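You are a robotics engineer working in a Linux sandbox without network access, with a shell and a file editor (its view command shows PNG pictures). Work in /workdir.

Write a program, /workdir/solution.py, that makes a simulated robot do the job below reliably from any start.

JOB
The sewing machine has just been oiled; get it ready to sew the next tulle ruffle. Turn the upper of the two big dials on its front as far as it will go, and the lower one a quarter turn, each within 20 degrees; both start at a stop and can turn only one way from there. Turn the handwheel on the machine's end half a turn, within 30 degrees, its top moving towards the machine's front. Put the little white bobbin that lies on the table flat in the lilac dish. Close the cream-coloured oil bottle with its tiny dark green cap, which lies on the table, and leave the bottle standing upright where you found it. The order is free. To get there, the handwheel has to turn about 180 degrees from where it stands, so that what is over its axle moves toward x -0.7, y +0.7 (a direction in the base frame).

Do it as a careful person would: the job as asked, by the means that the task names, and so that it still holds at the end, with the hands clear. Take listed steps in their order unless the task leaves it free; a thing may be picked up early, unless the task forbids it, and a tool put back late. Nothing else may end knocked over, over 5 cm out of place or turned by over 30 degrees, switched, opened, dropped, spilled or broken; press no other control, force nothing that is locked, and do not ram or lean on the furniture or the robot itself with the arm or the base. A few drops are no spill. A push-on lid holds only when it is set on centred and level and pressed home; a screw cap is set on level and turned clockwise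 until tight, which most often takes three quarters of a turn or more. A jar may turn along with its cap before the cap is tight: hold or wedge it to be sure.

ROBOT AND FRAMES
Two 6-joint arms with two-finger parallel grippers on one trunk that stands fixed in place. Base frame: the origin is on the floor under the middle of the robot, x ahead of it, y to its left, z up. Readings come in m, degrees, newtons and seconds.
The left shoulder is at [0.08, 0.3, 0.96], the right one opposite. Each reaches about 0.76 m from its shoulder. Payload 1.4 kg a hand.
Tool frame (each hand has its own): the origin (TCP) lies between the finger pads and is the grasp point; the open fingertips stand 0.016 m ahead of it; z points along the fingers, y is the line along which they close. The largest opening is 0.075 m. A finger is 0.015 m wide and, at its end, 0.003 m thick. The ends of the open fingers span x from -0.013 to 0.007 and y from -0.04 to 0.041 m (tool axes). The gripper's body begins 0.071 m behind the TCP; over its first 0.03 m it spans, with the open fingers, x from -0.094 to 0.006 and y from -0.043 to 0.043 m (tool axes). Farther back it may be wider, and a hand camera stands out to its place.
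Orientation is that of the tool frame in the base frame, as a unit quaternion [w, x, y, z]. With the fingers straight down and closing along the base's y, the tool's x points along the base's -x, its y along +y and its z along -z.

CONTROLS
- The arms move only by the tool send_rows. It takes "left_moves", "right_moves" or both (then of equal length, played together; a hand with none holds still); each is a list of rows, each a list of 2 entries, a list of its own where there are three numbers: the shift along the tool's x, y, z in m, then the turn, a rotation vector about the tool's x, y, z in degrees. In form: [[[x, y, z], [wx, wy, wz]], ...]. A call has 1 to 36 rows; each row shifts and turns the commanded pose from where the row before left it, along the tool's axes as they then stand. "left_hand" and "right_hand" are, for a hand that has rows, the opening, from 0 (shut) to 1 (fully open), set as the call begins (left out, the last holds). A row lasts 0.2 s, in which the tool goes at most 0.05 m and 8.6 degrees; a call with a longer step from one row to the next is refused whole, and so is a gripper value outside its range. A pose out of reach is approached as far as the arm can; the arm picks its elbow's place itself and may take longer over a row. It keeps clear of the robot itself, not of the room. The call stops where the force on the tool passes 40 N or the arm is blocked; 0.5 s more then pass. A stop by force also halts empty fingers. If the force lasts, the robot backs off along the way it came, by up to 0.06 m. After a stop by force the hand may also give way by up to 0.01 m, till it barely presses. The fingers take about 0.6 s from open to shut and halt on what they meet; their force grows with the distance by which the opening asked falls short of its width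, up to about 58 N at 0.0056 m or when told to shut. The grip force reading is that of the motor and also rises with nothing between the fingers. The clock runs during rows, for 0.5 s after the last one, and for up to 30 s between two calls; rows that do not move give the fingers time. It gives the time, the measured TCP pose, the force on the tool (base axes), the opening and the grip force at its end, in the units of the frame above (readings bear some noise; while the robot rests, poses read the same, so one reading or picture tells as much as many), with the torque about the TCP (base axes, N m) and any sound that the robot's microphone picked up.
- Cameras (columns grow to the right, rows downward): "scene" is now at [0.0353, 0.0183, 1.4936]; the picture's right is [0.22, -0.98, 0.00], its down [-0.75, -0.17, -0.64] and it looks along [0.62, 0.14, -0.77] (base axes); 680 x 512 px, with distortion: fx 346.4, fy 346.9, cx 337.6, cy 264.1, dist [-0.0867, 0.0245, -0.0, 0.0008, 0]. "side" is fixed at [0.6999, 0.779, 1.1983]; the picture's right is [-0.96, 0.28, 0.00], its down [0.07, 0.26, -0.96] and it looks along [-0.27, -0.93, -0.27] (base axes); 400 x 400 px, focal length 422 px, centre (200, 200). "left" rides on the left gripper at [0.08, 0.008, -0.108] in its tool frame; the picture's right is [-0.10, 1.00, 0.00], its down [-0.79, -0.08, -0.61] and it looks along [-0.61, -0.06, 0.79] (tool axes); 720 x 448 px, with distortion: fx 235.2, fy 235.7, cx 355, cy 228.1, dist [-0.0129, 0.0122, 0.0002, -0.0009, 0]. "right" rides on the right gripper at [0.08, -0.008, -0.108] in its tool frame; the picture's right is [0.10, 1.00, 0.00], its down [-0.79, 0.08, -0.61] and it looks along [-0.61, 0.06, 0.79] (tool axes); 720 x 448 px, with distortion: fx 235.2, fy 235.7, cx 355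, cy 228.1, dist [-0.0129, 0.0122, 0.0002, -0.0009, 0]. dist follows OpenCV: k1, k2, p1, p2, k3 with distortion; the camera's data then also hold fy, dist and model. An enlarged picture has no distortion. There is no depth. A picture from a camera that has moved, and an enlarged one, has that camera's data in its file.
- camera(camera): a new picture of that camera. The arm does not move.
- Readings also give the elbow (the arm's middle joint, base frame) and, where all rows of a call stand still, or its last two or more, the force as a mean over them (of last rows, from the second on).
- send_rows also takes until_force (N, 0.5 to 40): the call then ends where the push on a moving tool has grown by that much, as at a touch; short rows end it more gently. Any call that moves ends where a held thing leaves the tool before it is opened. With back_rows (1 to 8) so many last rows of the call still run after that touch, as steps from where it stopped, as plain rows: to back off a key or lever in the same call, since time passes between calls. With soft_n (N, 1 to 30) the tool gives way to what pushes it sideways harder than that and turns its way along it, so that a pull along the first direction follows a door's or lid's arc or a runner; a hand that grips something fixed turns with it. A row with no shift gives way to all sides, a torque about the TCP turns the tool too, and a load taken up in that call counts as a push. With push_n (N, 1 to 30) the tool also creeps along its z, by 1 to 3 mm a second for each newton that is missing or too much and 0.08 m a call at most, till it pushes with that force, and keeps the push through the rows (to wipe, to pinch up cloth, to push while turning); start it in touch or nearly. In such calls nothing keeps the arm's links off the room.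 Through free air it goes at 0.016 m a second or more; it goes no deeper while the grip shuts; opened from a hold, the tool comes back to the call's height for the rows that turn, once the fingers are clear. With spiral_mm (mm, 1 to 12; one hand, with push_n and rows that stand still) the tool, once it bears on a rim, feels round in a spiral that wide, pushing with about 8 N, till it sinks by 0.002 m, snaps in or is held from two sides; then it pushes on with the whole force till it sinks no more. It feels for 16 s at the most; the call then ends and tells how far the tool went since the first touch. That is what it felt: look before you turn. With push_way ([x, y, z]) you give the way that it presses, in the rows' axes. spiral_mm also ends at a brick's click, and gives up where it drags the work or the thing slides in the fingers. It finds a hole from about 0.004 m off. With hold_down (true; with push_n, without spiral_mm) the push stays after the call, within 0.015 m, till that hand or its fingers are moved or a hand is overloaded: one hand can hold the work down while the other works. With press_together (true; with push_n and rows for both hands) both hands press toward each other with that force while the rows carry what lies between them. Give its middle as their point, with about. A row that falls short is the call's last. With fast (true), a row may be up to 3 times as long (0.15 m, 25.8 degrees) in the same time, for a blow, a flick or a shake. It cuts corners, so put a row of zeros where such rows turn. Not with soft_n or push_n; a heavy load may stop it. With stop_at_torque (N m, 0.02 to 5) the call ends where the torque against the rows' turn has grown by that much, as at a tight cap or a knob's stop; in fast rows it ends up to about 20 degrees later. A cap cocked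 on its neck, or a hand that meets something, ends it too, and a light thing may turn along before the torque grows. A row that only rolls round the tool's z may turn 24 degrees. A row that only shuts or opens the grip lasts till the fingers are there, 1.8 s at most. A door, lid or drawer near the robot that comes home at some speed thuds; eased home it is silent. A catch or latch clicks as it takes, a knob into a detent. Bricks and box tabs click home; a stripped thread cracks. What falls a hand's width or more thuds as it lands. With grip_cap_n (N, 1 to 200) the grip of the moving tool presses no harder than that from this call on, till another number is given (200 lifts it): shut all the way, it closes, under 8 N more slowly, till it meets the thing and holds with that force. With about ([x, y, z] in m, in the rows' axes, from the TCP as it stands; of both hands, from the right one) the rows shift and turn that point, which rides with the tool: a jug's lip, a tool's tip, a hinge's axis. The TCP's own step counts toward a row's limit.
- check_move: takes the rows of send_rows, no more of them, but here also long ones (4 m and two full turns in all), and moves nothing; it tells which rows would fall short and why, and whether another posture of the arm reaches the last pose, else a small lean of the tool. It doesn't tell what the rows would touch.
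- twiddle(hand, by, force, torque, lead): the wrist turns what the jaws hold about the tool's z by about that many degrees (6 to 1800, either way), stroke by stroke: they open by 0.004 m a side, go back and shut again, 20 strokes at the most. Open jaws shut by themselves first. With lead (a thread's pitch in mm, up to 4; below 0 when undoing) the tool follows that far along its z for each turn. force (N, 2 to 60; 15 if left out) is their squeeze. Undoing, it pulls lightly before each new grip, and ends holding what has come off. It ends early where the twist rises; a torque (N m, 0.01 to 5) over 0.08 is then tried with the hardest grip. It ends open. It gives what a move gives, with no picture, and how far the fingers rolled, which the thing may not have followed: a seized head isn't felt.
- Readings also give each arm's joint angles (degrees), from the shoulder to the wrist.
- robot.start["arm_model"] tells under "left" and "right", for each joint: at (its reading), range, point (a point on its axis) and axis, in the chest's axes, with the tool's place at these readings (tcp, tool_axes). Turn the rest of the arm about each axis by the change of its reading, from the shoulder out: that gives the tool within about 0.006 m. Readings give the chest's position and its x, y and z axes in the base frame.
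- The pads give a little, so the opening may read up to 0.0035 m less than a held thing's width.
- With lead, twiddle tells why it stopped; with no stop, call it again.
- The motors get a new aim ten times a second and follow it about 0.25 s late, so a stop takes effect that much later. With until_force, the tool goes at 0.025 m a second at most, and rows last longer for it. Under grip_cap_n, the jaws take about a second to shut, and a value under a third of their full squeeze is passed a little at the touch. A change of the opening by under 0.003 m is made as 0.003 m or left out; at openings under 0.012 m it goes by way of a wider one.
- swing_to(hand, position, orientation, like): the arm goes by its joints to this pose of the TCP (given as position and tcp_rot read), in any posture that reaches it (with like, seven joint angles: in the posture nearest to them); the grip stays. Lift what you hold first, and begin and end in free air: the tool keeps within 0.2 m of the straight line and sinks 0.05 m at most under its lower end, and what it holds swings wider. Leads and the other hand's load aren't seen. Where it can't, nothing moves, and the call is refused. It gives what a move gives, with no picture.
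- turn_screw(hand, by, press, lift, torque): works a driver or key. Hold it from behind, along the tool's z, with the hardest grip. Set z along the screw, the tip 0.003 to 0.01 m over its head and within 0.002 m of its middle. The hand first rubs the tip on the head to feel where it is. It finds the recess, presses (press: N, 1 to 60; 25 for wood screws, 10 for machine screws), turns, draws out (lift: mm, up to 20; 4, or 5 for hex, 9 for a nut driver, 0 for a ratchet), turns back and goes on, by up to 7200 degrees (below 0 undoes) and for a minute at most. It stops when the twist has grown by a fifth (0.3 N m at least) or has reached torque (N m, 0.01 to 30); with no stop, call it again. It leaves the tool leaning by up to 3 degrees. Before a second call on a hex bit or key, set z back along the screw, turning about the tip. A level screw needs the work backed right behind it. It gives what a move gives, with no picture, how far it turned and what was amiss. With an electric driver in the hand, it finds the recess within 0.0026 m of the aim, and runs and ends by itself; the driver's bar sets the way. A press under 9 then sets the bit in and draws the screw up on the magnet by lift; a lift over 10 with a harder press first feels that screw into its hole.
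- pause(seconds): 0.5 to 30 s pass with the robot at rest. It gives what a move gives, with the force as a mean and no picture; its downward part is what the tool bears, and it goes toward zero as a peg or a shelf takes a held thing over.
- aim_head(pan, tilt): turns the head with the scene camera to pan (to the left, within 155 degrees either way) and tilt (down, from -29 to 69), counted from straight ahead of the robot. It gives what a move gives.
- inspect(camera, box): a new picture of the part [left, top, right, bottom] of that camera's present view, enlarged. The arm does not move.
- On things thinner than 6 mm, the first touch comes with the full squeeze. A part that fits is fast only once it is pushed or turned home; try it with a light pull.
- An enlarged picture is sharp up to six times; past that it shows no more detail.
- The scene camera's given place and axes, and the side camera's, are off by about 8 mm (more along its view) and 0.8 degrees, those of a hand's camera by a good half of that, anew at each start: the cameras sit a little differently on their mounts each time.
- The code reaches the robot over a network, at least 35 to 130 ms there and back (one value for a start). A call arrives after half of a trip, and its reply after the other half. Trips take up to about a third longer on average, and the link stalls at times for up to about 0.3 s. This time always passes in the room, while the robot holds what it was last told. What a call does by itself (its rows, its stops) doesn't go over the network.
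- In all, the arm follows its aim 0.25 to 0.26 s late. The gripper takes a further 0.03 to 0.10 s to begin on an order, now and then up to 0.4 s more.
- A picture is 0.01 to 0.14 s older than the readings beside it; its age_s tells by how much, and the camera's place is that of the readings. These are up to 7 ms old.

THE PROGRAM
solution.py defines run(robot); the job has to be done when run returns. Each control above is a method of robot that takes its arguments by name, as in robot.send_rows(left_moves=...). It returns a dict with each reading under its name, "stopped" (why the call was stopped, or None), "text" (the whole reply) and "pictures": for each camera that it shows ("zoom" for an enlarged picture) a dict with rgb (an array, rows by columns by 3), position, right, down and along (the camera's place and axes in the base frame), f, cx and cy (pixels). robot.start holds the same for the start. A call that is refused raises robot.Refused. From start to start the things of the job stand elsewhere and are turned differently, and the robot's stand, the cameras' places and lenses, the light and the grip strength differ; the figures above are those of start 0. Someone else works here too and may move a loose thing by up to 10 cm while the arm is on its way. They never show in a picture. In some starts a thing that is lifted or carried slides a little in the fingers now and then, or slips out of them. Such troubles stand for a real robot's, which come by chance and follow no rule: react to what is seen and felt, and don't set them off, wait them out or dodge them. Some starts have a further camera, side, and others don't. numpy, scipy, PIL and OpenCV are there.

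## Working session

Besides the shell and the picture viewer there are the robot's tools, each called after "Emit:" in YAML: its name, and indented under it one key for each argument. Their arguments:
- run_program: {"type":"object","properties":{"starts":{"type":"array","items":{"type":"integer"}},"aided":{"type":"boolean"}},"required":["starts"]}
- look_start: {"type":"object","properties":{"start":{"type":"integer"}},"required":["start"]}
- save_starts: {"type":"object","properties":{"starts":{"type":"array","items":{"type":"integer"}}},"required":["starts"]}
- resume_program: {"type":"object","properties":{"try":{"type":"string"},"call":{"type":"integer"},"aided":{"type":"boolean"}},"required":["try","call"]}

Start 0 reads:
time_s: 0.0
left_position: [0.3964, 0.301, 0.8866]
left_tcp_rot: [0.0, 0.0, 1.0, -0.003]
left_wrist_force: [-1.0, -0.3, 0.6]
left_wrist_torque: [0.01, -0.01, -0.02]
left_gripper_width: 0.075
left_grasp_force: 0.0
left_joint angles: [-0.3, 26.5, 0.0, 93.2, 60.3, 89.7, -0.3]
left_elbow: [0.1981, 0.3008, 1.1959]
right_position: [0.3979, -0.297, 0.8842]
right_tcp_rot: [0.002, -0.005, 1.0, 0.004]
right_wrist_force: [-0.7, 0.4, -0.3]
right_wrist_torque: [0.01, 0.01, -0.05]
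right_gripper_width: 0.075
right_grasp_force: 0.0
right_joint angles: [0.4, 26.8, 0.0, 93.2, 59.8, 89.6, -0.3]
right_elbow: [0.199, -0.2988, 1.196]
chest position: [-0.0, 0.0001, 0.9599]
chest axes: [[1.0, 0.0, 0.0], [0.0, 1.0, 0.0], [0.0, 0.0, 1.0]]
head pan, tilt: [12.7, 50.4]
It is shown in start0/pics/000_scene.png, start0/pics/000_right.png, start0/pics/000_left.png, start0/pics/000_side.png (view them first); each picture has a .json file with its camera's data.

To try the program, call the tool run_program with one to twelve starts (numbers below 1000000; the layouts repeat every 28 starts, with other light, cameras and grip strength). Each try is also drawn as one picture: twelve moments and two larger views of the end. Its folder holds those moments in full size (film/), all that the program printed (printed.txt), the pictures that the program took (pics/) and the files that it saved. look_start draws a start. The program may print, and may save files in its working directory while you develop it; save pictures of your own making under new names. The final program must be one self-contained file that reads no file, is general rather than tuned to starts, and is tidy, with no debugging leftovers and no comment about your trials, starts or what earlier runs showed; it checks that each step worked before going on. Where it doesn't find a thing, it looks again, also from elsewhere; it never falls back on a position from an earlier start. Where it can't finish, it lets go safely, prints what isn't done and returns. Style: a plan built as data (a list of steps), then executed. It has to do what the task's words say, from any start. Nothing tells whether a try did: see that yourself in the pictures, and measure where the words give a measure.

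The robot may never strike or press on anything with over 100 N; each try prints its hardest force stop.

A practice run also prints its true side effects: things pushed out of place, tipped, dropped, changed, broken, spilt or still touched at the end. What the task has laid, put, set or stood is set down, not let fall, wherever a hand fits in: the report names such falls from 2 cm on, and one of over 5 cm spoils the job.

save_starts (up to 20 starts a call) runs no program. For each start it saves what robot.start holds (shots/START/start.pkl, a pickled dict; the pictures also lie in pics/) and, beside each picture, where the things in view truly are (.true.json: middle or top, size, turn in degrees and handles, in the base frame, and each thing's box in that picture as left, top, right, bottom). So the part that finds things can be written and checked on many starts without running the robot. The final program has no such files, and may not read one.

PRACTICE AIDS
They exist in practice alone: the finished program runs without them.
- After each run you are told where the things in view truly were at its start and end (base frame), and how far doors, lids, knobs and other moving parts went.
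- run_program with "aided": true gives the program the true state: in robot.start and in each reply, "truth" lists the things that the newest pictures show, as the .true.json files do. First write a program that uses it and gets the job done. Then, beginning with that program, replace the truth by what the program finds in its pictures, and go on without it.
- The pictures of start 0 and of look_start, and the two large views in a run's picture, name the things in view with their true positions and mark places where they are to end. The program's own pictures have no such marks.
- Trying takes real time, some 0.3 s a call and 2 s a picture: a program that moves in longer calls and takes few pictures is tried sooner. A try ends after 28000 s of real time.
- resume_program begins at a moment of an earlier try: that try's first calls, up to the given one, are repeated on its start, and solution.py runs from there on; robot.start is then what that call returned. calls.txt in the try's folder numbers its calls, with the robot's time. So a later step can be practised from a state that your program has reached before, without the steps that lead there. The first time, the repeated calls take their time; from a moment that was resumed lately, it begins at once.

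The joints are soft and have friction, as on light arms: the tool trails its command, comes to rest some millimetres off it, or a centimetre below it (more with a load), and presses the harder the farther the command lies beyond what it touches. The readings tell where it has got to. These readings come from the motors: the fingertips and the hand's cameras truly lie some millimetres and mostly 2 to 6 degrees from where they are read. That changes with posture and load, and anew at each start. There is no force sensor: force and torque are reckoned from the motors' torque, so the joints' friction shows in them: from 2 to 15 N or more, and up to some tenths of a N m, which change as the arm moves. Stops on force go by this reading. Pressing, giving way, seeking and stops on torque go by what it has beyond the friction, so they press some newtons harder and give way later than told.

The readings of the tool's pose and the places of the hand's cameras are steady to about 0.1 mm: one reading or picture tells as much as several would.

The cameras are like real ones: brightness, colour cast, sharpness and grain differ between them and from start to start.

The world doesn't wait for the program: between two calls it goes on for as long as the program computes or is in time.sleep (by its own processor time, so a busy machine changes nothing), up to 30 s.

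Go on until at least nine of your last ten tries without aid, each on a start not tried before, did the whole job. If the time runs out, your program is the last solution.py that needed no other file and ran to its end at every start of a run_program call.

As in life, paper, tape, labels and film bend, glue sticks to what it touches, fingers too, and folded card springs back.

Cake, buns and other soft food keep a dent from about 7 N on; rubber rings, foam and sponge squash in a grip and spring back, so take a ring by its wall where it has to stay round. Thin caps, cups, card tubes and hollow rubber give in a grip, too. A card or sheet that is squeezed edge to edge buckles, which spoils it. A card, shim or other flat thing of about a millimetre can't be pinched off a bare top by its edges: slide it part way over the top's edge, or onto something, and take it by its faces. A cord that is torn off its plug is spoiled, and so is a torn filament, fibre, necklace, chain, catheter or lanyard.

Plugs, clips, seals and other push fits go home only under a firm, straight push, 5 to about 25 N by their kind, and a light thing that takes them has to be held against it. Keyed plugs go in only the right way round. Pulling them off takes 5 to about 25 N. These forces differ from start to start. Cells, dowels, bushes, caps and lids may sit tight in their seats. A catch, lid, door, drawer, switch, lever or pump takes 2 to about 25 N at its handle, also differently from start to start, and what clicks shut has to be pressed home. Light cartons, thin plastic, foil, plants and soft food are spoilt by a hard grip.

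```bash
cd /workdir; ls -laR . | head -50; cat start0/pics/*.json; nproc; free -g; python3 -V; pip list 2>/dev/null
```

```text
.:
total 16
drwxr-xr-x  4 agent agent 4096 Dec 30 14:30 .
drwxr-xr-x 22 root  root  4096 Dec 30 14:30 ..
drwxr-xr-x  2 agent agent 4096 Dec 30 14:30 pics
drwxr-xr-x  3 agent agent 4096 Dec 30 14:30 start0

./pics:
total 8
drwxr-xr-x 2 agent agent 4096 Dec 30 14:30 .
drwxr-xr-x 4 agent agent 4096 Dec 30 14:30 ..

./start0:
total 12
drwxr-xr-x 3 agent agent 4096 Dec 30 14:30 .
drwxr-xr-x 4 agent agent 4096 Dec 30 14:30 ..
drwxr-xr-x 2 agent agent 4096 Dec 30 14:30 pics

./start0/pics:
total 1692
drwxr-xr-x 2 agent agent   4096 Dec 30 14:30 .
drwxr-xr-x 3 agent agent   4096 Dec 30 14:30 ..
-rw-r--r-- 1 agent agent    279 Jan  1  1970 000_left.json
-rw-r--r-- 1 agent agent 414404 Jan  1  1970 000_left.png
-rw-r--r-- 1 agent agent    276 Jan  1  1970 000_right.json
-rw-r--r-- 1 agent agent 451991 Jan  1  1970 000_right.png
-rw-r--r-- 1 agent agent    274 Jan  1  1970 000_scene.json
-rw-r--r-- 1 agent agent 582419 Jan  1  1970 000_scene.png
-rw-r--r-- 1 agent agent    194 Jan  1  1970 000_side.json
-rw-r--r-- 1 agent agent 248836 Jan  1  1970 000_side.png
{"position": [0.3166, 0.3102, 0.9951], "right": [0.0971, 0.9953, -0.0056], "down": [0.7879, -0.0735, 0.6115], "along": [0.6081, -0.0637, -0.7913], "f": 235.2, "cx": 355.0, "cy": 228.1, "fy": 235.7, "dist": [-0.0129, 0.0122, 0.0002, -0.0009, 0], "model": "radial", "age_s": 0.044}{"position": [0.3192, -0.307, 0.9924], "right": [-0.1083, 0.9941, 0.0061], "down": [0.785, 0.0818, 0.6141], "along": [0.6101, 0.0713, -0.7892], "f": 235.2, "cx": 355.0, "cy": 228.1, "fy": 235.7, "dist": [-0.0129, 0.0122, 0.0002, -0.0009, 0], "model": "radial", "age_s": 0.046}{"position": [0.0353, 0.0183, 1.4936], "right": [0.2198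, -0.9756, 0.0], "down": [-0.7513, -0.1692, -0.6379], "along": [0.6223, 0.1402, -0.7701], "f": 346.4, "cx": 337.6, "cy": 264.1, "fy": 346.9, "dist": [-0.0867, 0.0245, -0.0, 0.0008, 0], "model": "radial", "age_s": 0.018}{"position": [0.6999, 0.779, 1.1983], "right": [-0.9611, 0.2761, 0.0], "down": [0.075, 0.2609, -0.9624], "along": [-0.2657, -0.925, -0.2715], "f": 422.3, "cx": 200.0, "cy": 200.0, "age_s": 0.09}2
               total        used        free      shared  buff/cache   available
Mem:               3           0           3           0           0           3
Swap:              0           0           0
Python 3.13.15
```

View /workdir/start0/pics/000_scene.png

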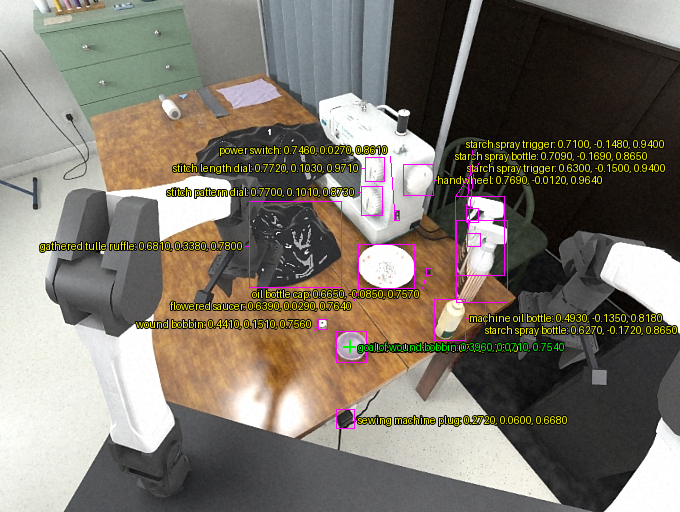

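View /workdir/start0/pics/000_right.png

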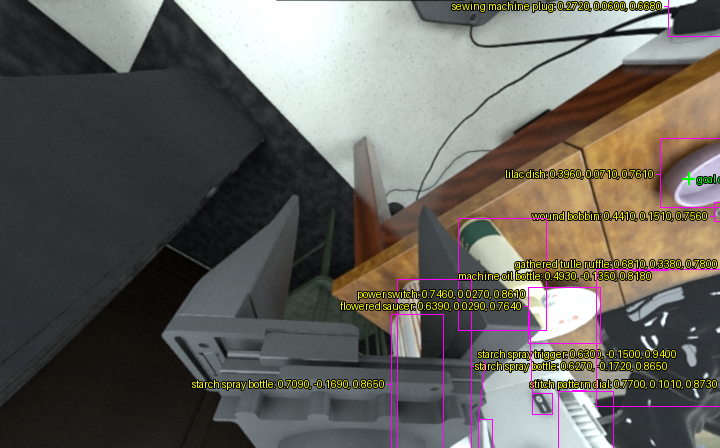

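View /workdir/start0/pics/000_left.png

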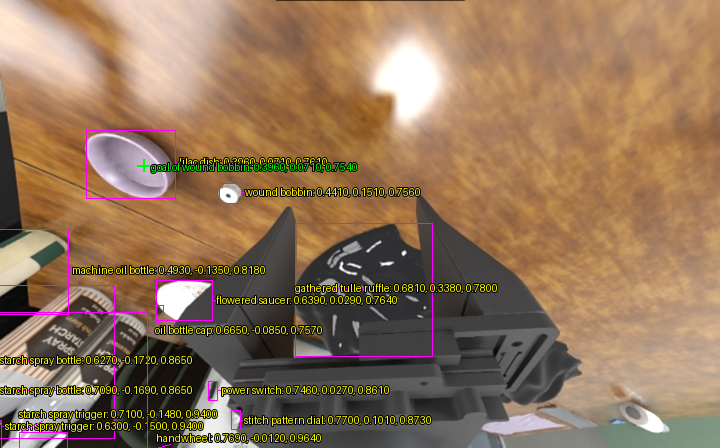

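View /workdir/start0/pics/000_side.png

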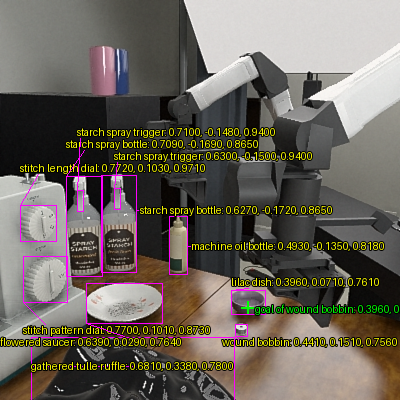

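Emit:
save_starts:
  starts: [0,1,2,3,4,5,6,7,8,9,10,11,12,13,14,15,16,17,18,19]

```text
shots/0: start.pkl, pics/000_scene.true.json, pics/000_right.true.json, pics/000_left.true.json, pics/000_side.true.json
shots/1: start.pkl, pics/000_scene.true.json, pics/000_right.true.json, pics/000_left.true.json, pics/000_side.true.json
shots/2: start.pkl, pics/000_scene.true.json, pics/000_right.true.json, pics/000_left.true.json, pics/000_side.true.json
shots/3: start.pkl, pics/000_scene.true.json, pics/000_right.true.json, pics/000_left.true.json, pics/000_side.true.json
shots/4: start.pkl, pics/000_scene.true.json, pics/000_right.true.json, pics/000_left.true.json, pics/000_side.true.json
shots/5: start.pkl, pics/000_scene.true.json, pics/000_right.true.json, pics/000_left.true.json, pics/000_side.true.json
shots/6: start.pkl, pics/000_scene.true.json, pics/000_right.true.json, pics/000_left.true.json, pics/000_side.true.json
shots/7: start.pkl, pics/000_scene.true.json, pics/000_right.true.json, pics/000_left.true.json, pics/000_side.true.json
shots/8: start.pkl, pics/000_scene.true.json, pics/000_right.true.json, pics/000_left.true.json, pics/000_side.true.json
shots/9: start.pkl, pics/000_scene.true.json, pics/000_right.true.json, pics/000_left.true.json, pics/000_side.true.json
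shots/10: start.pkl, pics/000_scene.true.json, pics/000_right.true.json, pics/000_left.true.json, pics/000_side.true.json
shots/11: start.pkl, pics/000_scene.true.json, pics/000_right.true.json, pics/000_left.true.json, pics/000_side.true.json
shots/12: start.pkl, pics/000_scene.true.json, pics/000_right.true.json, pics/000_left.true.json, pics/000_side.true.json
shots/13: start.pkl, pics/000_scene.true.json, pics/000_right.true.json, pics/000_left.true.json, pics/000_side.true.json
shots/14: start.pkl, pics/000_scene.true.json, pics/000_right.true.json, pics/000_left.true.json, pics/000_side.true.json
shots/15: start.pkl, pics/000_scene.true.json, pics/000_right.true.json, pics/000_left.true.json, pics/000_side.true.json
shots/16: start.pkl, pics/000_scene.true.json, pics/000_right.true.json, pics/000_left.true.json, pics/000_side.true.json
shots/17: start.pkl, pics/000_scene.true.json, pics/000_right.true.json, pics/000_left.true.json, pics/000_side.true.json
shots/18: start.pkl, pics/000_scene.true.json, pics/000_right.true.json, pics/000_left.true.json, pics/000_side.true.json
shots/19: start.pkl, pics/000_scene.true.json, pics/000_right.true.json, pics/000_left.true.json, pics/000_side.true.json
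```

Emit:
save_starts:
  starts: [20,21,22,23,24,25,26,27,28,29,30,31,32,33,34,35,36,37,38,39]

```text
shots/20: start.pkl, pics/000_scene.true.json, pics/000_right.true.json, pics/000_left.true.json, pics/000_side.true.json
shots/21: start.pkl, pics/000_scene.true.json, pics/000_right.true.json, pics/000_left.true.json, pics/000_side.true.json
shots/22: start.pkl, pics/000_scene.true.json, pics/000_right.true.json, pics/000_left.true.json, pics/000_side.true.json
shots/23: start.pkl, pics/000_scene.true.json, pics/000_right.true.json, pics/000_left.true.json, pics/000_side.true.json
shots/24: start.pkl, pics/000_scene.true.json, pics/000_right.true.json, pics/000_left.true.json, pics/000_side.true.json
shots/25: start.pkl, pics/000_scene.true.json, pics/000_right.true.json, pics/000_left.true.json, pics/000_side.true.json
shots/26: start.pkl, pics/000_scene.true.json, pics/000_right.true.json, pics/000_left.true.json, pics/000_side.true.json
shots/27: start.pkl, pics/000_scene.true.json, pics/000_right.true.json, pics/000_left.true.json, pics/000_side.true.json
shots/28: start.pkl, pics/000_scene.true.json, pics/000_right.true.json, pics/000_left.true.json, pics/000_side.true.json
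shots/29: start.pkl, pics/000_scene.true.json, pics/000_right.true.json, pics/000_left.true.json, pics/000_side.true.json
shots/30: start.pkl, pics/000_scene.true.json, pics/000_right.true.json, pics/000_left.true.json, pics/000_side.true.json
shots/31: start.pkl, pics/000_scene.true.json, pics/000_right.true.json, pics/000_left.true.json, pics/000_side.true.json
shots/32: start.pkl, pics/000_scene.true.json, pics/000_right.true.json, pics/000_left.true.json, pics/000_side.true.json
shots/33: start.pkl, pics/000_scene.true.json, pics/000_right.true.json, pics/000_left.true.json, pics/000_side.true.json
shots/34: start.pkl, pics/000_scene.true.json, pics/000_right.true.json, pics/000_left.true.json, pics/000_side.true.json
shots/35: start.pkl, pics/000_scene.true.json, pics/000_right.true.json, pics/000_left.true.json, pics/000_side.true.json
shots/36: start.pkl, pics/000_scene.true.json, pics/000_right.true.json, pics/000_left.true.json, pics/000_side.true.json
shots/37: start.pkl, pics/000_scene.true.json, pics/000_right.true.json, pics/000_left.true.json, pics/000_side.true.json
shots/38: start.pkl, pics/000_scene.true.json, pics/000_right.true.json, pics/000_left.true.json, pics/000_side.true.json
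shots/39: start.pkl, pics/000_scene.true.json, pics/000_right.true.json, pics/000_left.true.json, pics/000_side.true.json
```

```bash
cd /workdir; ls -la shots/0 shots/0/pics; python3 -c "
import json,pickle
print(json.dumps(json.load(open('shots/0/pics/000_scene.true.json')),indent=0)[:9000].replace('\n',' '))
s=pickle.load(open('shots/0/start.pkl','rb'))
for k,v in s.items():
    if k=='pictures':
        for c,p in v.items(): print(c,{a:(b if a!='rgb' else b.shape) for a,b in p.items()})
    else: print(k,':',v)
"; python3 -c "import numpy, scipy, cv2, PIL; print(numpy.__version__, scipy.__version__, cv2.__version__, PIL.__version__)"; python3 -c "import torch" ; python3 -c "import sklearn"; python3 -c "import matplotlib"; which gcc g++ cc
```

```text
shots/0:
total 3400
drwxr-xr-x  3 agent agent    4096 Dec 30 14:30 .
drwxr-xr-x 42 agent agent    4096 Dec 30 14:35 ..
drwxr-xr-x  2 agent agent    4096 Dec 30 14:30 pics
-rw-r--r--  1 agent agent 3465322 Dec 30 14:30 start.pkl

shots/0/pics:
total 1688
drwxr-xr-x 2 agent agent   4096 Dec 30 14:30 .
drwxr-xr-x 3 agent agent   4096 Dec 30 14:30 ..
-rw-r--r-- 1 agent agent    279 Jan  1  1970 000_left.json
-rw-r--r-- 1 agent agent 407673 Jan  1  1970 000_left.png
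-rw-r--r-- 1 agent agent   3180 Jan  1  1970 000_left.true.json
-rw-r--r-- 1 agent agent    276 Jan  1  1970 000_right.json
-rw-r--r-- 1 agent agent 443902 Jan  1  1970 000_right.png
-rw-r--r-- 1 agent agent   3127 Jan  1  1970 000_right.true.json
-rw-r--r-- 1 agent agent    274 Jan  1  1970 000_scene.json
-rw-r--r-- 1 agent agent 590928 Jan  1  1970 000_scene.png
-rw-r--r-- 1 agent agent   3244 Jan  1  1970 000_scene.true.json
-rw-r--r-- 1 agent agent    194 Jan  1  1970 000_side.json
-rw-r--r-- 1 agent agent 237023 Jan  1  1970 000_side.png
-rw-r--r-- 1 agent agent   3119 Jan  1  1970 000_side.true.json
{ "time_s": 0.0, "things": [ { "name": "stitch length dial", "centre": [ 0.772, 0.103, 0.971 ], "handles": [ [ 0.772, 0.104, 0.971 ] ], "moves": "turns", "axis": [ -0.71, 0.71, 0.0 ], "pivot": [ 0.78, 0.095, 0.971 ], "now": 0.0, "shut_open": [ 0.0, 180.0 ], "box": [ 365, 157, 384, 181 ] }, { "name": "stitch pattern dial", "centre": [ 0.77, 0.101, 0.873 ], "handles": [ [ 0.769, 0.102, 0.873 ] ], "moves": "turns", "axis": [ -0.71, 0.71, 0.0 ], "pivot": [ 0.778, 0.093, 0.873 ], "now": 0.0, "shut_open": [ 0.0, 180.0 ], "box": [ 361, 186, 382, 215 ] }, { "name": "handwheel", "centre": [ 0.769, -0.012, 0.964 ], "handles": [ [ 0.769, -0.012, 0.964 ] ], "moves": "turns", "axis": [ -0.71, -0.71, 0.0 ], "pivot": [ 0.779, -0.001, 0.964 ], "now": 0.0, "shut_open": [ 0.0, 360.0 ], "box": [ 403, 164, 433, 195 ] }, { "name": "wound bobbin", "centre": [ 0.441, 0.151, 0.756 ], "size": [ 0.02, 0.02, 0.012 ], "yaw": -2.0, "tilt": 0, "foot_top_z": [ 0.75, 0.762 ], "box": [ 318, 319, 327, 329 ] }, { "name": "lilac dish", "top": [ 0.396, 0.071, 0.754 ], "size": [ 0.044, 0.044 ], "yaw": -142.0 }, { "name": "machine oil bottle", "centre": [ 0.493, -0.135, 0.818 ], "size": [ 0.043, 0.043, 0.137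 ], "yaw": 40.0, "tilt": 0, "foot_top_z": [ 0.75, 0.887 ], "box": [ 434, 299, 465, 340 ] }, { "name": "starch spray bottle", "centre": [ 0.627, -0.172, 0.865 ], "size": [ 0.08, 0.082, 0.231 ], "yaw": 173.0, "tilt": 0, "foot_top_z": [ 0.75, 0.981 ], "box": [ 456, 220, 507, 302 ] }, { "name": "lilac dish", "centre": [ 0.396, 0.071, 0.761 ], "size": [ 0.069, 0.067, 0.021 ], "yaw": -142.0, "tilt": 0, "foot_top_z": [ 0.75, 0.771 ], "box": [ 336, 331, 366, 362 ] }, { "name": "starch spray trigger", "centre": [ 0.63, -0.15, 0.94 ], "moves": "turns", "axis": [ -0.99, 0.12, 0.0 ], "pivot": [ 0.629, -0.155, 0.962 ], "now": -0.0, "shut_open": [ 0.0, 22.0 ], "box": [ 467, 233, 480, 246 ] }, { "name": "gathered tulle ruffle", "centre": [ 0.681, 0.338, 0.78 ], "corners": [ [ 0.857, 0.302, 0.751 ], [ 0.743, 0.562, 0.751 ], [ 0.504, 0.337, 0.751 ], [ 0.662, 0.155, 0.751 ] ], "top_z": 0.853, "own_corners": [ [ 0.586, 0.308, 0.751 ], [ 0.715, 0.427, 0.786 ], [ 0.722, 0.435, 0.812 ], [ 0.605, 0.328, 0.816 ] ], "lies_open": 0.44, "box": [ 249, 201, 341, 287 ] }, { "name": "starch spray bottle", "centre": [ 0.709, -0.169, 0.865 ], "size": [ 0.08, 0.082, 0.231 ], "yaw": 177.0, "tilt": 0, "foot_top_z": [ 0.75, 0.981 ], "box": [ 455, 196, 504, 275 ] }, { "name": "starch spray trigger", "centre": [ 0.71, -0.148, 0.94 ], "moves": "turns", "axis": [ -1.0, 0.05, 0.0 ], "pivot": [ 0.71, -0.152, 0.962 ], "now": -0.0, "shut_open": [ 0.0, 22.0 ], "box": [ 466, 208, 478, 222 ] }, { "name": "sewing machine plug", "centre": [ 0.272, 0.06, 0.668 ], "size": [ 0.036, 0.04, 0.043 ], "yaw": -45.0, "tilt": 90, "foot_top_z": [ 0.648, 0.688 ], "box": [ 336, 409, 354, 428 ] }, { "name": "oil bottle cap", "centre": [ 0.665, -0.085, 0.757 ], "size": [ 0.014, 0.014, 0.015 ], "yaw": -135.0, "tilt": 0, "foot_top_z": [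 0.75, 0.765 ], "box": [ 426, 268, 431, 275 ] }, { "name": "flowered saucer", "centre": [ 0.639, 0.029, 0.764 ], "size": [ 0.148, 0.148, 0.028 ], "yaw": -135.0, "tilt": 0, "foot_top_z": [ 0.75, 0.778 ], "box": [ 358, 244, 414, 288 ] }, { "name": "power switch", "centre": [ 0.746, 0.027, 0.861 ], "moves": "turns", "axis": [ -0.71, 0.71, 0.0 ], "pivot": [ 0.747, 0.029, 0.86 ], "now": 14.0, "shut_open": [ -14.0, 14.0 ], "box": [ 394, 210, 399, 220 ] } ] }
stopped : None
text : time_s: 0.0
left_position: [0.3964, 0.301, 0.8866]
left_tcp_rot: [0.0, 0.0, 1.0, -0.003]
left_wrist_force: [-1.0, -0.3, 0.6]
left_wrist_torque: [0.01, -0.01, -0.02]
left_gripper_width: 0.075
left_grasp_force: 0.0
left_joint angles: [-0.3, 26.5, 0.0, 93.2, 60.3, 89.7, -0.3]
left_elbow: [0.1981, 0.3008, 1.1959]
right_position: [0.3979, -0.297, 0.8842]
right_tcp_rot: [0.002, -0.005, 1.0, 0.004]
right_wrist_force: [-0.7, 0.4, -0.3]
right_wrist_torque: [0.01, 0.01, -0.05]
right_gripper_width: 0.075
right_grasp_force: 0.0
right_joint angles: [0.4, 26.8, 0.0, 93.2, 59.8, 89.6, -0.3]
right_elbow: [0.199, -0.2988, 1.196]
chest position: [-0.0, 0.0001, 0.9599]
chest axes: [[1.0, 0.0, 0.0], [0.0, 1.0, 0.0], [0.0, 0.0, 1.0]]
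head pan, tilt: [12.7, 50.4]
time_s : 0.0
left_position : [0.3964, 0.301, 0.8866]
left_tcp_rot : [0.0, 0.0, 1.0, -0.003]
left_wrist_force : [-1.0, -0.3, 0.6]
left_wrist_torque : [0.01, -0.01, -0.02]
left_gripper_width : 0.075
left_grasp_force : 0.0
left_joint angles : [-0.3, 26.5, 0.0, 93.2, 60.3, 89.7, -0.3]
left_elbow : [0.1981, 0.3008, 1.1959]
right_position : [0.3979, -0.297, 0.8842]
right_tcp_rot : [0.002, -0.005, 1.0, 0.004]
right_wrist_force : [-0.7, 0.4, -0.3]
right_wrist_torque : [0.01, 0.01, -0.05]
right_gripper_width : 0.075
right_grasp_force : 0.0
right_joint angles : [0.4, 26.8, 0.0, 93.2, 59.8, 89.6, -0.3]
right_elbow : [0.199, -0.2988, 1.196]
chest position : [-0.0, 0.0001, 0.9599]
chest axes : [[1.0, 0.0, 0.0], [0.0, 1.0, 0.0], [0.0, 0.0, 1.0]]
head pan, tilt : [12.7, 50.4]
scene {'position': array([0.0353, 0.0183, 1.4936]), 'right': array([ 0.2198, -0.9756,  0.    ]), 'down': array([-0.7513, -0.1692, -0.6379]), 'along': array([ 0.6223,  0.1402, -0.7701]), 'f': 346.4, 'cx': 337.6, 'cy': 264.1, 'fy': 346.9, 'dist': array([-0.0867,  0.0245, -0.    ,  0.0008,  0.    ]), 'model': 'radial', 'age_s': 0.018, 'rgb': (512, 680, 3)}
right {'position': array([ 0.3192, -0.307 ,  0.9924]), 'right': array([-0.1083,  0.9941,  0.0061]), 'down': array([0.785 , 0.0818, 0.6141]), 'along': array([ 0.6101,  0.0713, -0.7892]), 'f': 235.2, 'cx': 355.0, 'cy': 228.1, 'fy': 235.7, 'dist': array([-0.0129,  0.0122,  0.0002, -0.0009,  0.    ]), 'model': 'radial', 'age_s': 0.046, 'rgb': (448, 720, 3)}
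left {'position': array([0.3166, 0.3102, 0.9951]), 'right': array([ 0.0971,  0.9953, -0.0056]), 'down': array([ 0.7879, -0.0735,  0.6115]), 'along': array([ 0.6081, -0.0637, -0.7913]), 'f': 235.2, 'cx': 355.0, 'cy': 228.1, 'fy': 235.7, 'dist': array([-0.0129,  0.0122,  0.0002, -0.0009,  0.    ]), 'model': 'radial', 'age_s': 0.044, 'rgb': (448, 720, 3)}
side {'position': array([0.6999, 0.779 , 1.1983]), 'right': array([-0.9611,  0.2761,  0.    ]), 'down': array([ 0.075 ,  0.2609, -0.9624]), 'along': array([-0.2657, -0.925 , -0.2715]), 'f': 422.3, 'cx': 200.0, 'cy': 200.0, 'age_s': 0.09, 'rgb': (400, 400, 3)}
arm_model : {'left': {'at': [-0.29, 26.55, 0.0, 93.16, 60.33, 89.69, -0.26], 'range': [[-148.0, 173.0], [-88.0, 118.0], [0.0, 0.0], [2.0, 175.0], [-88.0, 88.0], [2.0, 178.0], [-118.0, 118.0]], 'point': [[0.06, 0.3, -0.0409], [0.08, 0.3001, 0.0], [0.08, 0.3001, 0.0], [0.198, 0.3007, 0.2362], [0.4405, 0.3019, 0.1669], [0.48, 0.3022, 0.0929], [0.4405, 0.3018, 0.0576]], 'axis': [[0.0, 0.0, -1.0], [-0.0051, 1.0, 0.0], [0.0, 0.0, 0.0], [-0.0051, 1.0, 0.0], [-0.0051, 1.0, 0.0], [1.0, 0.0051, -0.0006], [0.0006, 0.0054, 1.0]], 'slides': [False, False, False, False, False, False, False], 'tcp': [0.3964, 0.301, -0.0734], 'tool_axes': [[-1.0, -0.0006, 0.0006], [-0.0006, 1.0, -0.0054], [-0.0006, -0.0054, -1.0]]}, 'right': {'at': [0.36, 26.83, 0.0, 93.22, 59.78, 89.63, -0.26], 'range': [[-148.0, 173.0], [-88.0, 118.0], [0.0, 0.0], [2.0, 175.0], [-88.0, 88.0], [2.0, 178.0], [-118.0, 118.0]], 'point': [[0.06, -0.3, -0.0409], [0.08, -0.2998, 0.0], [0.08, -0.2998, 0.0], [0.1991, -0.2991, 0.2356], [0.4412, -0.2975, 0.1648], [0.481, -0.2973, 0.091], [0.4416, -0.2973, 0.0555]], 'axis': [[0.0, 0.0, 1.0], [-0.0064, 1.0, 0.0], [0.0, 0.0, 0.0], [-0.0064, 1.0, 0.0], [-0.0064, 1.0, 0.0], [-1.0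, -0.0064, -0.0029], [0.0029, 0.0064, -1.0]], 'slides': [False, False, False, False, False, False, False], 'tcp': [0.3979, -0.297, -0.0756], 'tool_axes': [[-0.9999, -0.0109, -0.0029], [-0.0109, 0.9999, 0.0064], [0.0029, 0.0064, -1.0]]}}
2.3.5 1.16.1 4.12.0 12.3.0Traceback (most recent call last):
  File "<string>", line 1, in <module>
    import torch
ModuleNotFoundError: No module named 'torch'
Traceback (most recent call last):
  File "<string>", line 1, in <module>
    import sklearn
ModuleNotFoundError: No module named 'sklearn'
Traceback (most recent call last):
  File "<string>", line 1, in <module>
    import matplotlib
ModuleNotFoundError: No module named 'matplotlib'
which: no gcc in (/usr/local/sbin:/usr/local/bin:/usr/sbin:/usr/bin:/sbin:/bin)
which: no g++ in (/usr/local/sbin:/usr/local/bin:/usr/sbin:/usr/bin:/sbin:/bin)
which: no cc in (/usr/local/sbin:/usr/local/bin:/usr/sbin:/usr/bin:/sbin:/bin)
```

```bash
cd /workdir; cat > truth.py <<'E'
import json,pickle,glob,numpy as np
def things(s):
    d={}
    for f in glob.glob(f'/workdir/shots/{s}/pics/000_*.true.json'):
        for t in json.load(open(f))['things']:
            if 'top' in t: d[t['name']+' top']=t; continue
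            k=t['name']
            if 'starch' in k: k+=str(t['centre'][:2])
            d.setdefault(k,t)
    return d
def start(s): return pickle.load(open(f'/workdir/shots/{s}/start.pkl','rb'))
E
python3 -c "
from truth import *
for s in range(40):
    d=things(s); st=start(s)
    g=lambda n,k='centre': d.get(n,{}).get(k)
    print(s,'up',g('stitch length dial'),g('stitch length dial','axis'),g('stitch length dial','shut_open'),'lo',g('stitch pattern dial','shut_open'),'hw',g('handwheel'),g('handwheel','axis'),g('handwheel','shut_open'),'bob',g('wound bobbin'),'dish',g('lilac dish'),'oil',g('machine oil bottle'),'cap',g('oil bottle cap'), st['head pan, tilt'], st['chest position'], 'side' in st['pictures'])
import collections
c=collections.Counter()
for s in range(40):
    for k,t in things(s).items(): c[(t['name'],str(t.get('size')))]+=1
for k in sorted(c): print(k,c[k])
"
python3 -c "
from PIL import Image
for p in range(3):
    W=Image.new('RGB',(680*3,512*4))
    for i in range(12):
        s=p*12+i
        W.paste(Image.open(f'shots/{s}/pics/000_scene.png'),((i%3)*680,(i//3)*512))
    W.save(f'/tmp/m{p}.png')
"
```

```text
0 up [0.772, 0.103, 0.971] [-0.71, 0.71, 0.0] [0.0, 180.0] lo [0.0, 180.0] hw [0.769, -0.012, 0.964] [-0.71, -0.71, 0.0] [0.0, 360.0] bob [0.441, 0.151, 0.756] dish [0.396, 0.071, 0.761] oil [0.493, -0.135, 0.818] cap [0.665, -0.085, 0.757] [12.7, 50.4] [-0.0, 0.0001, 0.9599] True
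1 up [0.631, 0.244, 0.971] [-0.71, 0.71, 0.0] [0.0, 180.0] lo [0.0, 180.0] hw [0.628, 0.13, 0.964] [-0.71, -0.71, 0.0] [0.0, 360.0] bob [0.308, 0.312, 0.756] dish [0.262, 0.202, 0.761] oil [0.407, 0.071, 0.818] cap [0.523, 0.057, 0.757] [14.3, 53.3] [0.0001, 0.0001, 0.9597] True
2 up [0.772, 0.103, 0.971] [-0.71, 0.71, 0.0] [0.0, 180.0] lo [0.0, 180.0] hw [0.769, -0.012, 0.964] [-0.71, -0.71, 0.0] [0.0, 360.0] bob [0.337, 0.033, 0.756] dish [0.459, 0.156, 0.761] oil [0.4, -0.037, 0.818] cap [0.665, -0.085, 0.757] [-9.1, 56.8] [0.0001, -0.0002, 0.9601] True
3 up [0.772, 0.103, 0.971] [-0.71, 0.71, 0.0] [0.0, 180.0] lo [0.0, 180.0] hw [0.769, -0.012, 0.964] [-0.71, -0.71, 0.0] [0.0, 360.0] bob [0.322, 0.012, 0.756] dish [0.374, 0.144, 0.761] oil [0.395, -0.03, 0.818] cap [0.665, -0.085, 0.757] [10.5, 54.9] [-0.0003, 0.0001, 0.96] True
4 up [0.772, 0.103, 0.971] [-0.71, 0.71, 0.0] [0.0, 180.0] lo [0.0, 180.0] hw [0.769, -0.012, 0.964] [-0.71, -0.71, 0.0] [0.0, 360.0] bob [0.353, 0.117, 0.756] dish [0.466, 0.125, 0.761] oil [0.455, -0.016, 0.818] cap [0.665, -0.085, 0.757] [-13.5, 46.4] [-0.0001, 0.0002, 0.96] True
5 up [0.666, 0.138, 0.971] [-0.71, 0.71, 0.0] [0.0, 180.0] lo [0.0, 180.0] hw [0.663, 0.024, 0.964] [-0.71, -0.71, 0.0] [0.0, 360.0] bob [0.322, 0.037, 0.756] dish [0.238, 0.144, 0.761] oil [0.396, -0.091, 0.818] cap [0.559, -0.049, 0.757] [17.3, 53.0] [0.0, 0.0, 0.96] True
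6 up [0.772, 0.103, 0.971] [-0.71, 0.71, 0.0] [0.0, 180.0] lo [0.0, 180.0] hw [0.769, -0.012, 0.964] [-0.71, -0.71, 0.0] [0.0, 360.0] bob [0.364, 0.083, 0.756] dish [0.434, 0.129, 0.761] oil [0.507, -0.11, 0.818] cap [0.665, -0.085, 0.757] [-7.6, 51.8] [-0.0, 0.0, 0.9599] True
7 up [0.631, 0.174, 0.971] [-0.71, 0.71, 0.0] [0.0, 180.0] lo [0.0, 180.0] hw [0.628, 0.059, 0.964] [-0.71, -0.71, 0.0] [0.0, 360.0] bob [0.251, 0.238, 0.756] dish [0.235, 0.136, 0.761] oil [0.372, 0.001, 0.818] cap [0.523, -0.014, 0.757] [13.3, 55.2] [0.0, -0.0001, 0.9601] True
8 up [0.666, 0.138, 0.971] [-0.71, 0.71, 0.0] [0.0, 180.0] lo [0.0, 180.0] hw [0.663, 0.024, 0.964] [-0.71, -0.71, 0.0] [0.0, 360.0] bob [0.28, 0.007, 0.756] dish [0.334, 0.233, 0.761] oil [0.356, 0.028, 0.818] cap [0.559, -0.049, 0.757] [-5.3, 60.9] [0.0, 0.0, 0.9599] True
9 up [0.666, 0.138, 0.971] [-0.71, 0.71, 0.0] [0.0, 180.0] lo [0.0, 180.0] hw [0.663, 0.024, 0.964] [-0.71, -0.71, 0.0] [0.0, 360.0] bob [0.226, 0.109, 0.756] dish [0.37, 0.17, 0.761] oil [0.352, 0.057, 0.818] cap [0.559, -0.049, 0.757] [-7.0, 57.8] [-0.0001, -0.0, 0.96] True
10 up [0.666, 0.138, 0.971] [-0.71, 0.71, 0.0] [0.0, 180.0] lo [0.0, 180.0] hw [0.663, 0.024, 0.964] [-0.71, -0.71, 0.0] [0.0, 360.0] bob [0.315, 0.066, 0.756] dish [0.416, 0.171, 0.761] oil [0.419, 0.016, 0.818] cap [0.559, -0.049, 0.757] [8.0, 57.6] [0.0, 0.0, 0.96] True
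11 up [0.666, 0.138, 0.971] [-0.71, 0.71, 0.0] [0.0, 180.0] lo [0.0, 180.0] hw [0.663, 0.024, 0.964] [-0.71, -0.71, 0.0] [0.0, 360.0] bob [0.224, 0.121, 0.756] dish [0.351, 0.238, 0.761] oil [0.445, -0.049, 0.818] cap [0.559, -0.049, 0.757] [14.4, 54.9] [-0.0, -0.0001, 0.9601] True
12 up [0.631, 0.174, 0.971] [-0.71, 0.71, 0.0] [0.0, 180.0] lo [0.0, 180.0] hw [0.628, 0.059, 0.964] [-0.71, -0.71, 0.0] [0.0, 360.0] bob [0.356, 0.221, 0.756] dish [0.281, 0.184, 0.761] oil [0.322, -0.039, 0.818] cap [0.523, -0.014, 0.757] [2.2, 49.2] [-0.0001, 0.0001, 0.96] True
13 up [0.666, 0.138, 0.971] [-0.71, 0.71, 0.0] [0.0, 180.0] lo [0.0, 180.0] hw [0.663, 0.024, 0.964] [-0.71, -0.71, 0.0] [0.0, 360.0] bob [0.366, 0.206, 0.756] dish [0.264, 0.1, 0.761] oil [0.468, -0.027, 0.818] cap [0.559, -0.049, 0.757] [25.3, 56.9] [0.0, -0.0, 0.9599] True
14 up [0.631, 0.244, 0.971] [-0.71, 0.71, 0.0] [0.0, 180.0] lo [0.0, 180.0] hw [0.628, 0.13, 0.964] [-0.71, -0.71, 0.0] [0.0, 360.0] bob [0.214, 0.16, 0.756] dish [0.286, 0.334, 0.761] oil [0.391, 0.059, 0.818] cap [0.523, 0.057, 0.757] [37.9, 50.0] [-0.0001, -0.0, 0.96] True
15 up [0.631, 0.174, 0.971] [-0.71, 0.71, 0.0] [0.0, 180.0] lo [0.0, 180.0] hw [0.628, 0.059, 0.964] [-0.71, -0.71, 0.0] [0.0, 360.0] bob [0.29, 0.086, 0.756] dish [0.228, 0.167, 0.761] oil [0.358, 0.021, 0.818] cap [0.523, -0.014, 0.757] [-7.1, 60.7] [-0.0001, -0.0, 0.9599] True
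16 up [0.772, 0.103, 0.971] [-0.71, 0.71, 0.0] [0.0, 180.0] lo [0.0, 180.0] hw [0.769, -0.012, 0.964] [-0.71, -0.71, 0.0] [0.0, 360.0] bob [0.494, 0.068, 0.756] dish [0.464, 0.165, 0.761] oil [0.425, -0.018, 0.818] cap [0.665, -0.085, 0.757] [-0.5, 49.3] [-0.0001, -0.0001, 0.9601] True
17 up [0.666, 0.138, 0.971] [-0.71, 0.71, 0.0] [0.0, 180.0] lo [0.0, 180.0] hw [0.663, 0.024, 0.964] [-0.71, -0.71, 0.0] [0.0, 360.0] bob [0.214, 0.108, 0.756] dish [0.318, 0.112, 0.761] oil [0.346, -0.076, 0.818] cap [0.559, -0.049, 0.757] [9.1, 57.8] [0.0001, 0.0001, 0.9601] True
18 up [0.666, 0.138, 0.971] [-0.71, 0.71, 0.0] [0.0, 180.0] lo [0.0, 180.0] hw [0.663, 0.024, 0.964] [-0.71, -0.71, 0.0] [0.0, 360.0] bob [0.349, 0.151, 0.756] dish [0.288, 0.226, 0.761] oil [0.346, -0.036, 0.818] cap [0.559, -0.049, 0.757] [11.2, 45.8] [0.0001, 0.0001, 0.9599] True
19 up [0.772, 0.103, 0.971] [-0.71, 0.71, 0.0] [0.0, 180.0] lo [0.0, 180.0] hw [0.769, -0.012, 0.964] [-0.71, -0.71, 0.0] [0.0, 360.0] bob [0.438, 0.059, 0.756] dish [0.402, 0.172, 0.761] oil [0.39, -0.008, 0.818] cap [0.665, -0.085, 0.757] [18.4, 54.2] [-0.0001, 0.0001, 0.9599] True
20 up [0.772, 0.103, 0.971] [-0.71, 0.71, 0.0] [0.0, 180.0] lo [0.0, 180.0] hw [0.769, -0.012, 0.964] [-0.71, -0.71, 0.0] [0.0, 360.0] bob [0.378, 0.107, 0.756] dish [0.465, 0.077, 0.761] oil [0.402, 0.001, 0.818] cap [0.665, -0.085, 0.757] [4.4, 52.4] [0.0001, -0.0, 0.9599] True
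21 up [0.631, 0.174, 0.971] [-0.71, 0.71, 0.0] [0.0, 180.0] lo [0.0, 180.0] hw [0.628, 0.059, 0.964] [-0.71, -0.71, 0.0] [0.0, 360.0] bob [0.205, 0.115, 0.756] dish [0.371, 0.165, 0.761] oil [0.362, 0.033, 0.818] cap [0.523, -0.014, 0.757] [25.3, 60.4] [0.0001, 0.0002, 0.9599] True
22 up [0.666, 0.138, 0.971] [-0.71, 0.71, 0.0] [0.0, 180.0] lo [0.0, 180.0] hw [0.663, 0.024, 0.964] [-0.71, -0.71, 0.0] [0.0, 360.0] bob [0.246, 0.042, 0.756] dish [0.377, 0.168, 0.761] oil [0.435, -0.039, 0.818] cap [0.559, -0.049, 0.757] [-0.6, 59.3] [0.0, -0.0, 0.96] True
23 up [0.772, 0.103, 0.971] [-0.71, 0.71, 0.0] [0.0, 180.0] lo [0.0, 180.0] hw [0.769, -0.012, 0.964] [-0.71, -0.71, 0.0] [0.0, 360.0] bob [0.417, 0.085, 0.756] dish [0.457, 0.173, 0.761] oil [0.385, -0.029, 0.818] cap [0.665, -0.085, 0.757] [16.0, 56.1] [-0.0001, -0.0001, 0.96] True
24 up [0.772, 0.103, 0.971] [-0.71, 0.71, 0.0] [0.0, 180.0] lo [0.0, 180.0] hw [0.769, -0.012, 0.964] [-0.71, -0.71, 0.0] [0.0, 360.0] bob [0.327, 0.046, 0.756] dish [0.412, 0.149, 0.761] oil [0.43, -0.007, 0.818] cap [0.665, -0.085, 0.757] [-5.8, 54.7] [-0.0001, 0.0, 0.9599] True
25 up [0.772, 0.103, 0.971] [-0.71, 0.71, 0.0] [0.0, 180.0] lo [0.0, 180.0] hw [0.769, -0.012, 0.964] [-0.71, -0.71, 0.0] [0.0, 360.0] bob [0.346, 0.103, 0.756] dish [0.424, 0.198, 0.761] oil [0.438, 0.025, 0.818] cap [0.665, -0.085, 0.757] [18.2, 50.9] [0.0, -0.0001, 0.9599] True
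26 up [0.596, 0.138, 0.971] [-0.71, 0.71, 0.0] [0.0, 180.0] lo [0.0, 180.0] hw [0.592, 0.024, 0.964] [-0.71, -0.71, 0.0] [0.0, 360.0] bob [0.215, 0.011, 0.756] dish [0.222, 0.161, 0.761] oil [0.31, -0.076, 0.818] cap [0.488, -0.049, 0.757] [0.3, 55.4] [-0.0, 0.0001, 0.96] True
27 up [0.596, 0.138, 0.971] [-0.71, 0.71, 0.0] [0.0, 180.0] lo [0.0, 180.0] hw [0.592, 0.024, 0.964] [-0.71, -0.71, 0.0] [0.0, 360.0] bob [0.18, 0.134, 0.756] dish [0.242, 0.216, 0.761] oil [0.333, -0.104, 0.818] cap None [-11.5, 61.6] [0.0, 0.0001, 0.96] True
28 up [0.772, 0.103, 0.971] [-0.71, 0.71, 0.0] [0.0, 180.0] lo [0.0, 180.0] hw [0.769, -0.012, 0.964] [-0.71, -0.71, 0.0] [0.0, 360.0] bob [0.441, 0.151, 0.756] dish [0.396, 0.071, 0.761] oil [0.493, -0.135, 0.818] cap [0.665, -0.085, 0.757] [-2.8, 49.5] [0.0, -0.0001, 0.9598] True
29 up [0.631, 0.244, 0.971] [-0.71, 0.71, 0.0] [0.0, 180.0] lo [0.0, 180.0] hw [0.628, 0.13, 0.964] [-0.71, -0.71, 0.0] [0.0, 360.0] bob [0.308, 0.312, 0.756] dish [0.262, 0.202, 0.761] oil [0.407, 0.071, 0.818] cap [0.523, 0.057, 0.757] [5.2, 58.8] [0.0001, 0.0003, 0.9599] True
30 up [0.772, 0.103, 0.971] [-0.71, 0.71, 0.0] [0.0, 180.0] lo [0.0, 180.0] hw [0.769, -0.012, 0.964] [-0.71, -0.71, 0.0] [0.0, 360.0] bob [0.337, 0.033, 0.756] dish [0.459, 0.156, 0.761] oil [0.4, -0.037, 0.818] cap [0.665, -0.085, 0.757] [2.8, 54.4] [0.0001, -0.0001, 0.9598] True
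31 up [0.772, 0.103, 0.971] [-0.71, 0.71, 0.0] [0.0, 180.0] lo [0.0, 180.0] hw [0.769, -0.012, 0.964] [-0.71, -0.71, 0.0] [0.0, 360.0] bob [0.322, 0.012, 0.756] dish [0.374, 0.144, 0.761] oil [0.395, -0.03, 0.818] cap [0.665, -0.085, 0.757] [12.8, 57.8] [-0.0, -0.0001, 0.9601] True
32 up [0.772, 0.103, 0.971] [-0.71, 0.71, 0.0] [0.0, 180.0] lo [0.0, 180.0] hw [0.769, -0.012, 0.964] [-0.71, -0.71, 0.0] [0.0, 360.0] bob [0.353, 0.117, 0.756] dish [0.466, 0.125, 0.761] oil [0.455, -0.016, 0.818] cap [0.665, -0.085, 0.757] [-1.4, 53.4] [-0.0001, 0.0001, 0.9602] True
33 up [0.666, 0.138, 0.971] [-0.71, 0.71, 0.0] [0.0, 180.0] lo [0.0, 180.0] hw [0.663, 0.024, 0.964] [-0.71, -0.71, 0.0] [0.0, 360.0] bob [0.322, 0.037, 0.756] dish [0.238, 0.144, 0.761] oil [0.396, -0.091, 0.818] cap [0.559, -0.049, 0.757] [13.7, 50.5] [-0.0, 0.0, 0.9601] True
34 up [0.772, 0.103, 0.971] [-0.71, 0.71, 0.0] [0.0, 180.0] lo [0.0, 180.0] hw [0.769, -0.012, 0.964] [-0.71, -0.71, 0.0] [0.0, 360.0] bob [0.364, 0.083, 0.756] dish [0.434, 0.129, 0.761] oil [0.507, -0.11, 0.818] cap [0.665, -0.085, 0.757] [-11.0, 56.0] [-0.0001, -0.0001, 0.9599] True
35 up [0.631, 0.174, 0.971] [-0.71, 0.71, 0.0] [0.0, 180.0] lo [0.0, 180.0] hw [0.628, 0.059, 0.964] [-0.71, -0.71, 0.0] [0.0, 360.0] bob [0.251, 0.238, 0.756] dish [0.235, 0.136, 0.761] oil [0.372, 0.001, 0.818] cap [0.523, -0.014, 0.757] [21.4, 57.0] [-0.0001, 0.0001, 0.9601] True
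36 up [0.666, 0.138, 0.971] [-0.71, 0.71, 0.0] [0.0, 180.0] lo [0.0, 180.0] hw [0.663, 0.024, 0.964] [-0.71, -0.71, 0.0] [0.0, 360.0] bob [0.28, 0.007, 0.756] dish [0.334, 0.233, 0.761] oil [0.356, 0.028, 0.818] cap [0.559, -0.049, 0.757] [18.7, 55.2] [-0.0, -0.0001, 0.9599] True
37 up [0.666, 0.138, 0.971] [-0.71, 0.71, 0.0] [0.0, 180.0] lo [0.0, 180.0] hw [0.663, 0.024, 0.964] [-0.71, -0.71, 0.0] [0.0, 360.0] bob [0.226, 0.109, 0.756] dish [0.37, 0.17, 0.761] oil [0.352, 0.057, 0.818] cap [0.559, -0.049, 0.757] [12.4, 54.7] [0.0001, -0.0001, 0.9599] True
38 up [0.666, 0.138, 0.971] [-0.71, 0.71, 0.0] [0.0, 180.0] lo [0.0, 180.0] hw [0.663, 0.024, 0.964] [-0.71, -0.71, 0.0] [0.0, 360.0] bob [0.315, 0.066, 0.756] dish [0.416, 0.171, 0.761] oil [0.419, 0.016, 0.818] cap [0.559, -0.049, 0.757] [-3.5, 57.4] [0.0001, 0.0001, 0.96] True
39 up [0.666, 0.138, 0.971] [-0.71, 0.71, 0.0] [0.0, 180.0] lo [0.0, 180.0] hw [0.663, 0.024, 0.964] [-0.71, -0.71, 0.0] [0.0, 360.0] bob [0.224, 0.121, 0.756] dish [0.351, 0.238, 0.761] oil [0.445, -0.049, 0.818] cap [0.559, -0.049, 0.757] [-3.7, 56.4] [0.0, 0.0001, 0.96] True
('bobbin winder', 'None') 22
('flowered saucer', '[0.148, 0.148, 0.028]') 39
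('gathered tulle ruffle', 'None') 40
('handwheel', 'None') 40
('lilac dish', '[0.044, 0.044]') 40
('lilac dish', '[0.069, 0.067, 0.021]') 40
('machine oil bottle', '[0.043, 0.043, 0.137]') 40
('oil bottle cap', '[0.014, 0.014, 0.015]') 39
('power switch', 'None') 39
('sewing machine plug', '[0.036, 0.04, 0.043]') 16
('sewing pin', '[0.032, 0.002, 0.002]') 3
('speed slider', 'None') 1
('starch spray bottle', '[0.08, 0.082, 0.231]') 79
('starch spray trigger', 'None') 77
('stitch length dial', 'None') 40
('stitch pattern dial', 'None') 40
('winder shaft', 'None') 1
('wound bobbin', '[0.02, 0.02, 0.012]') 40
```

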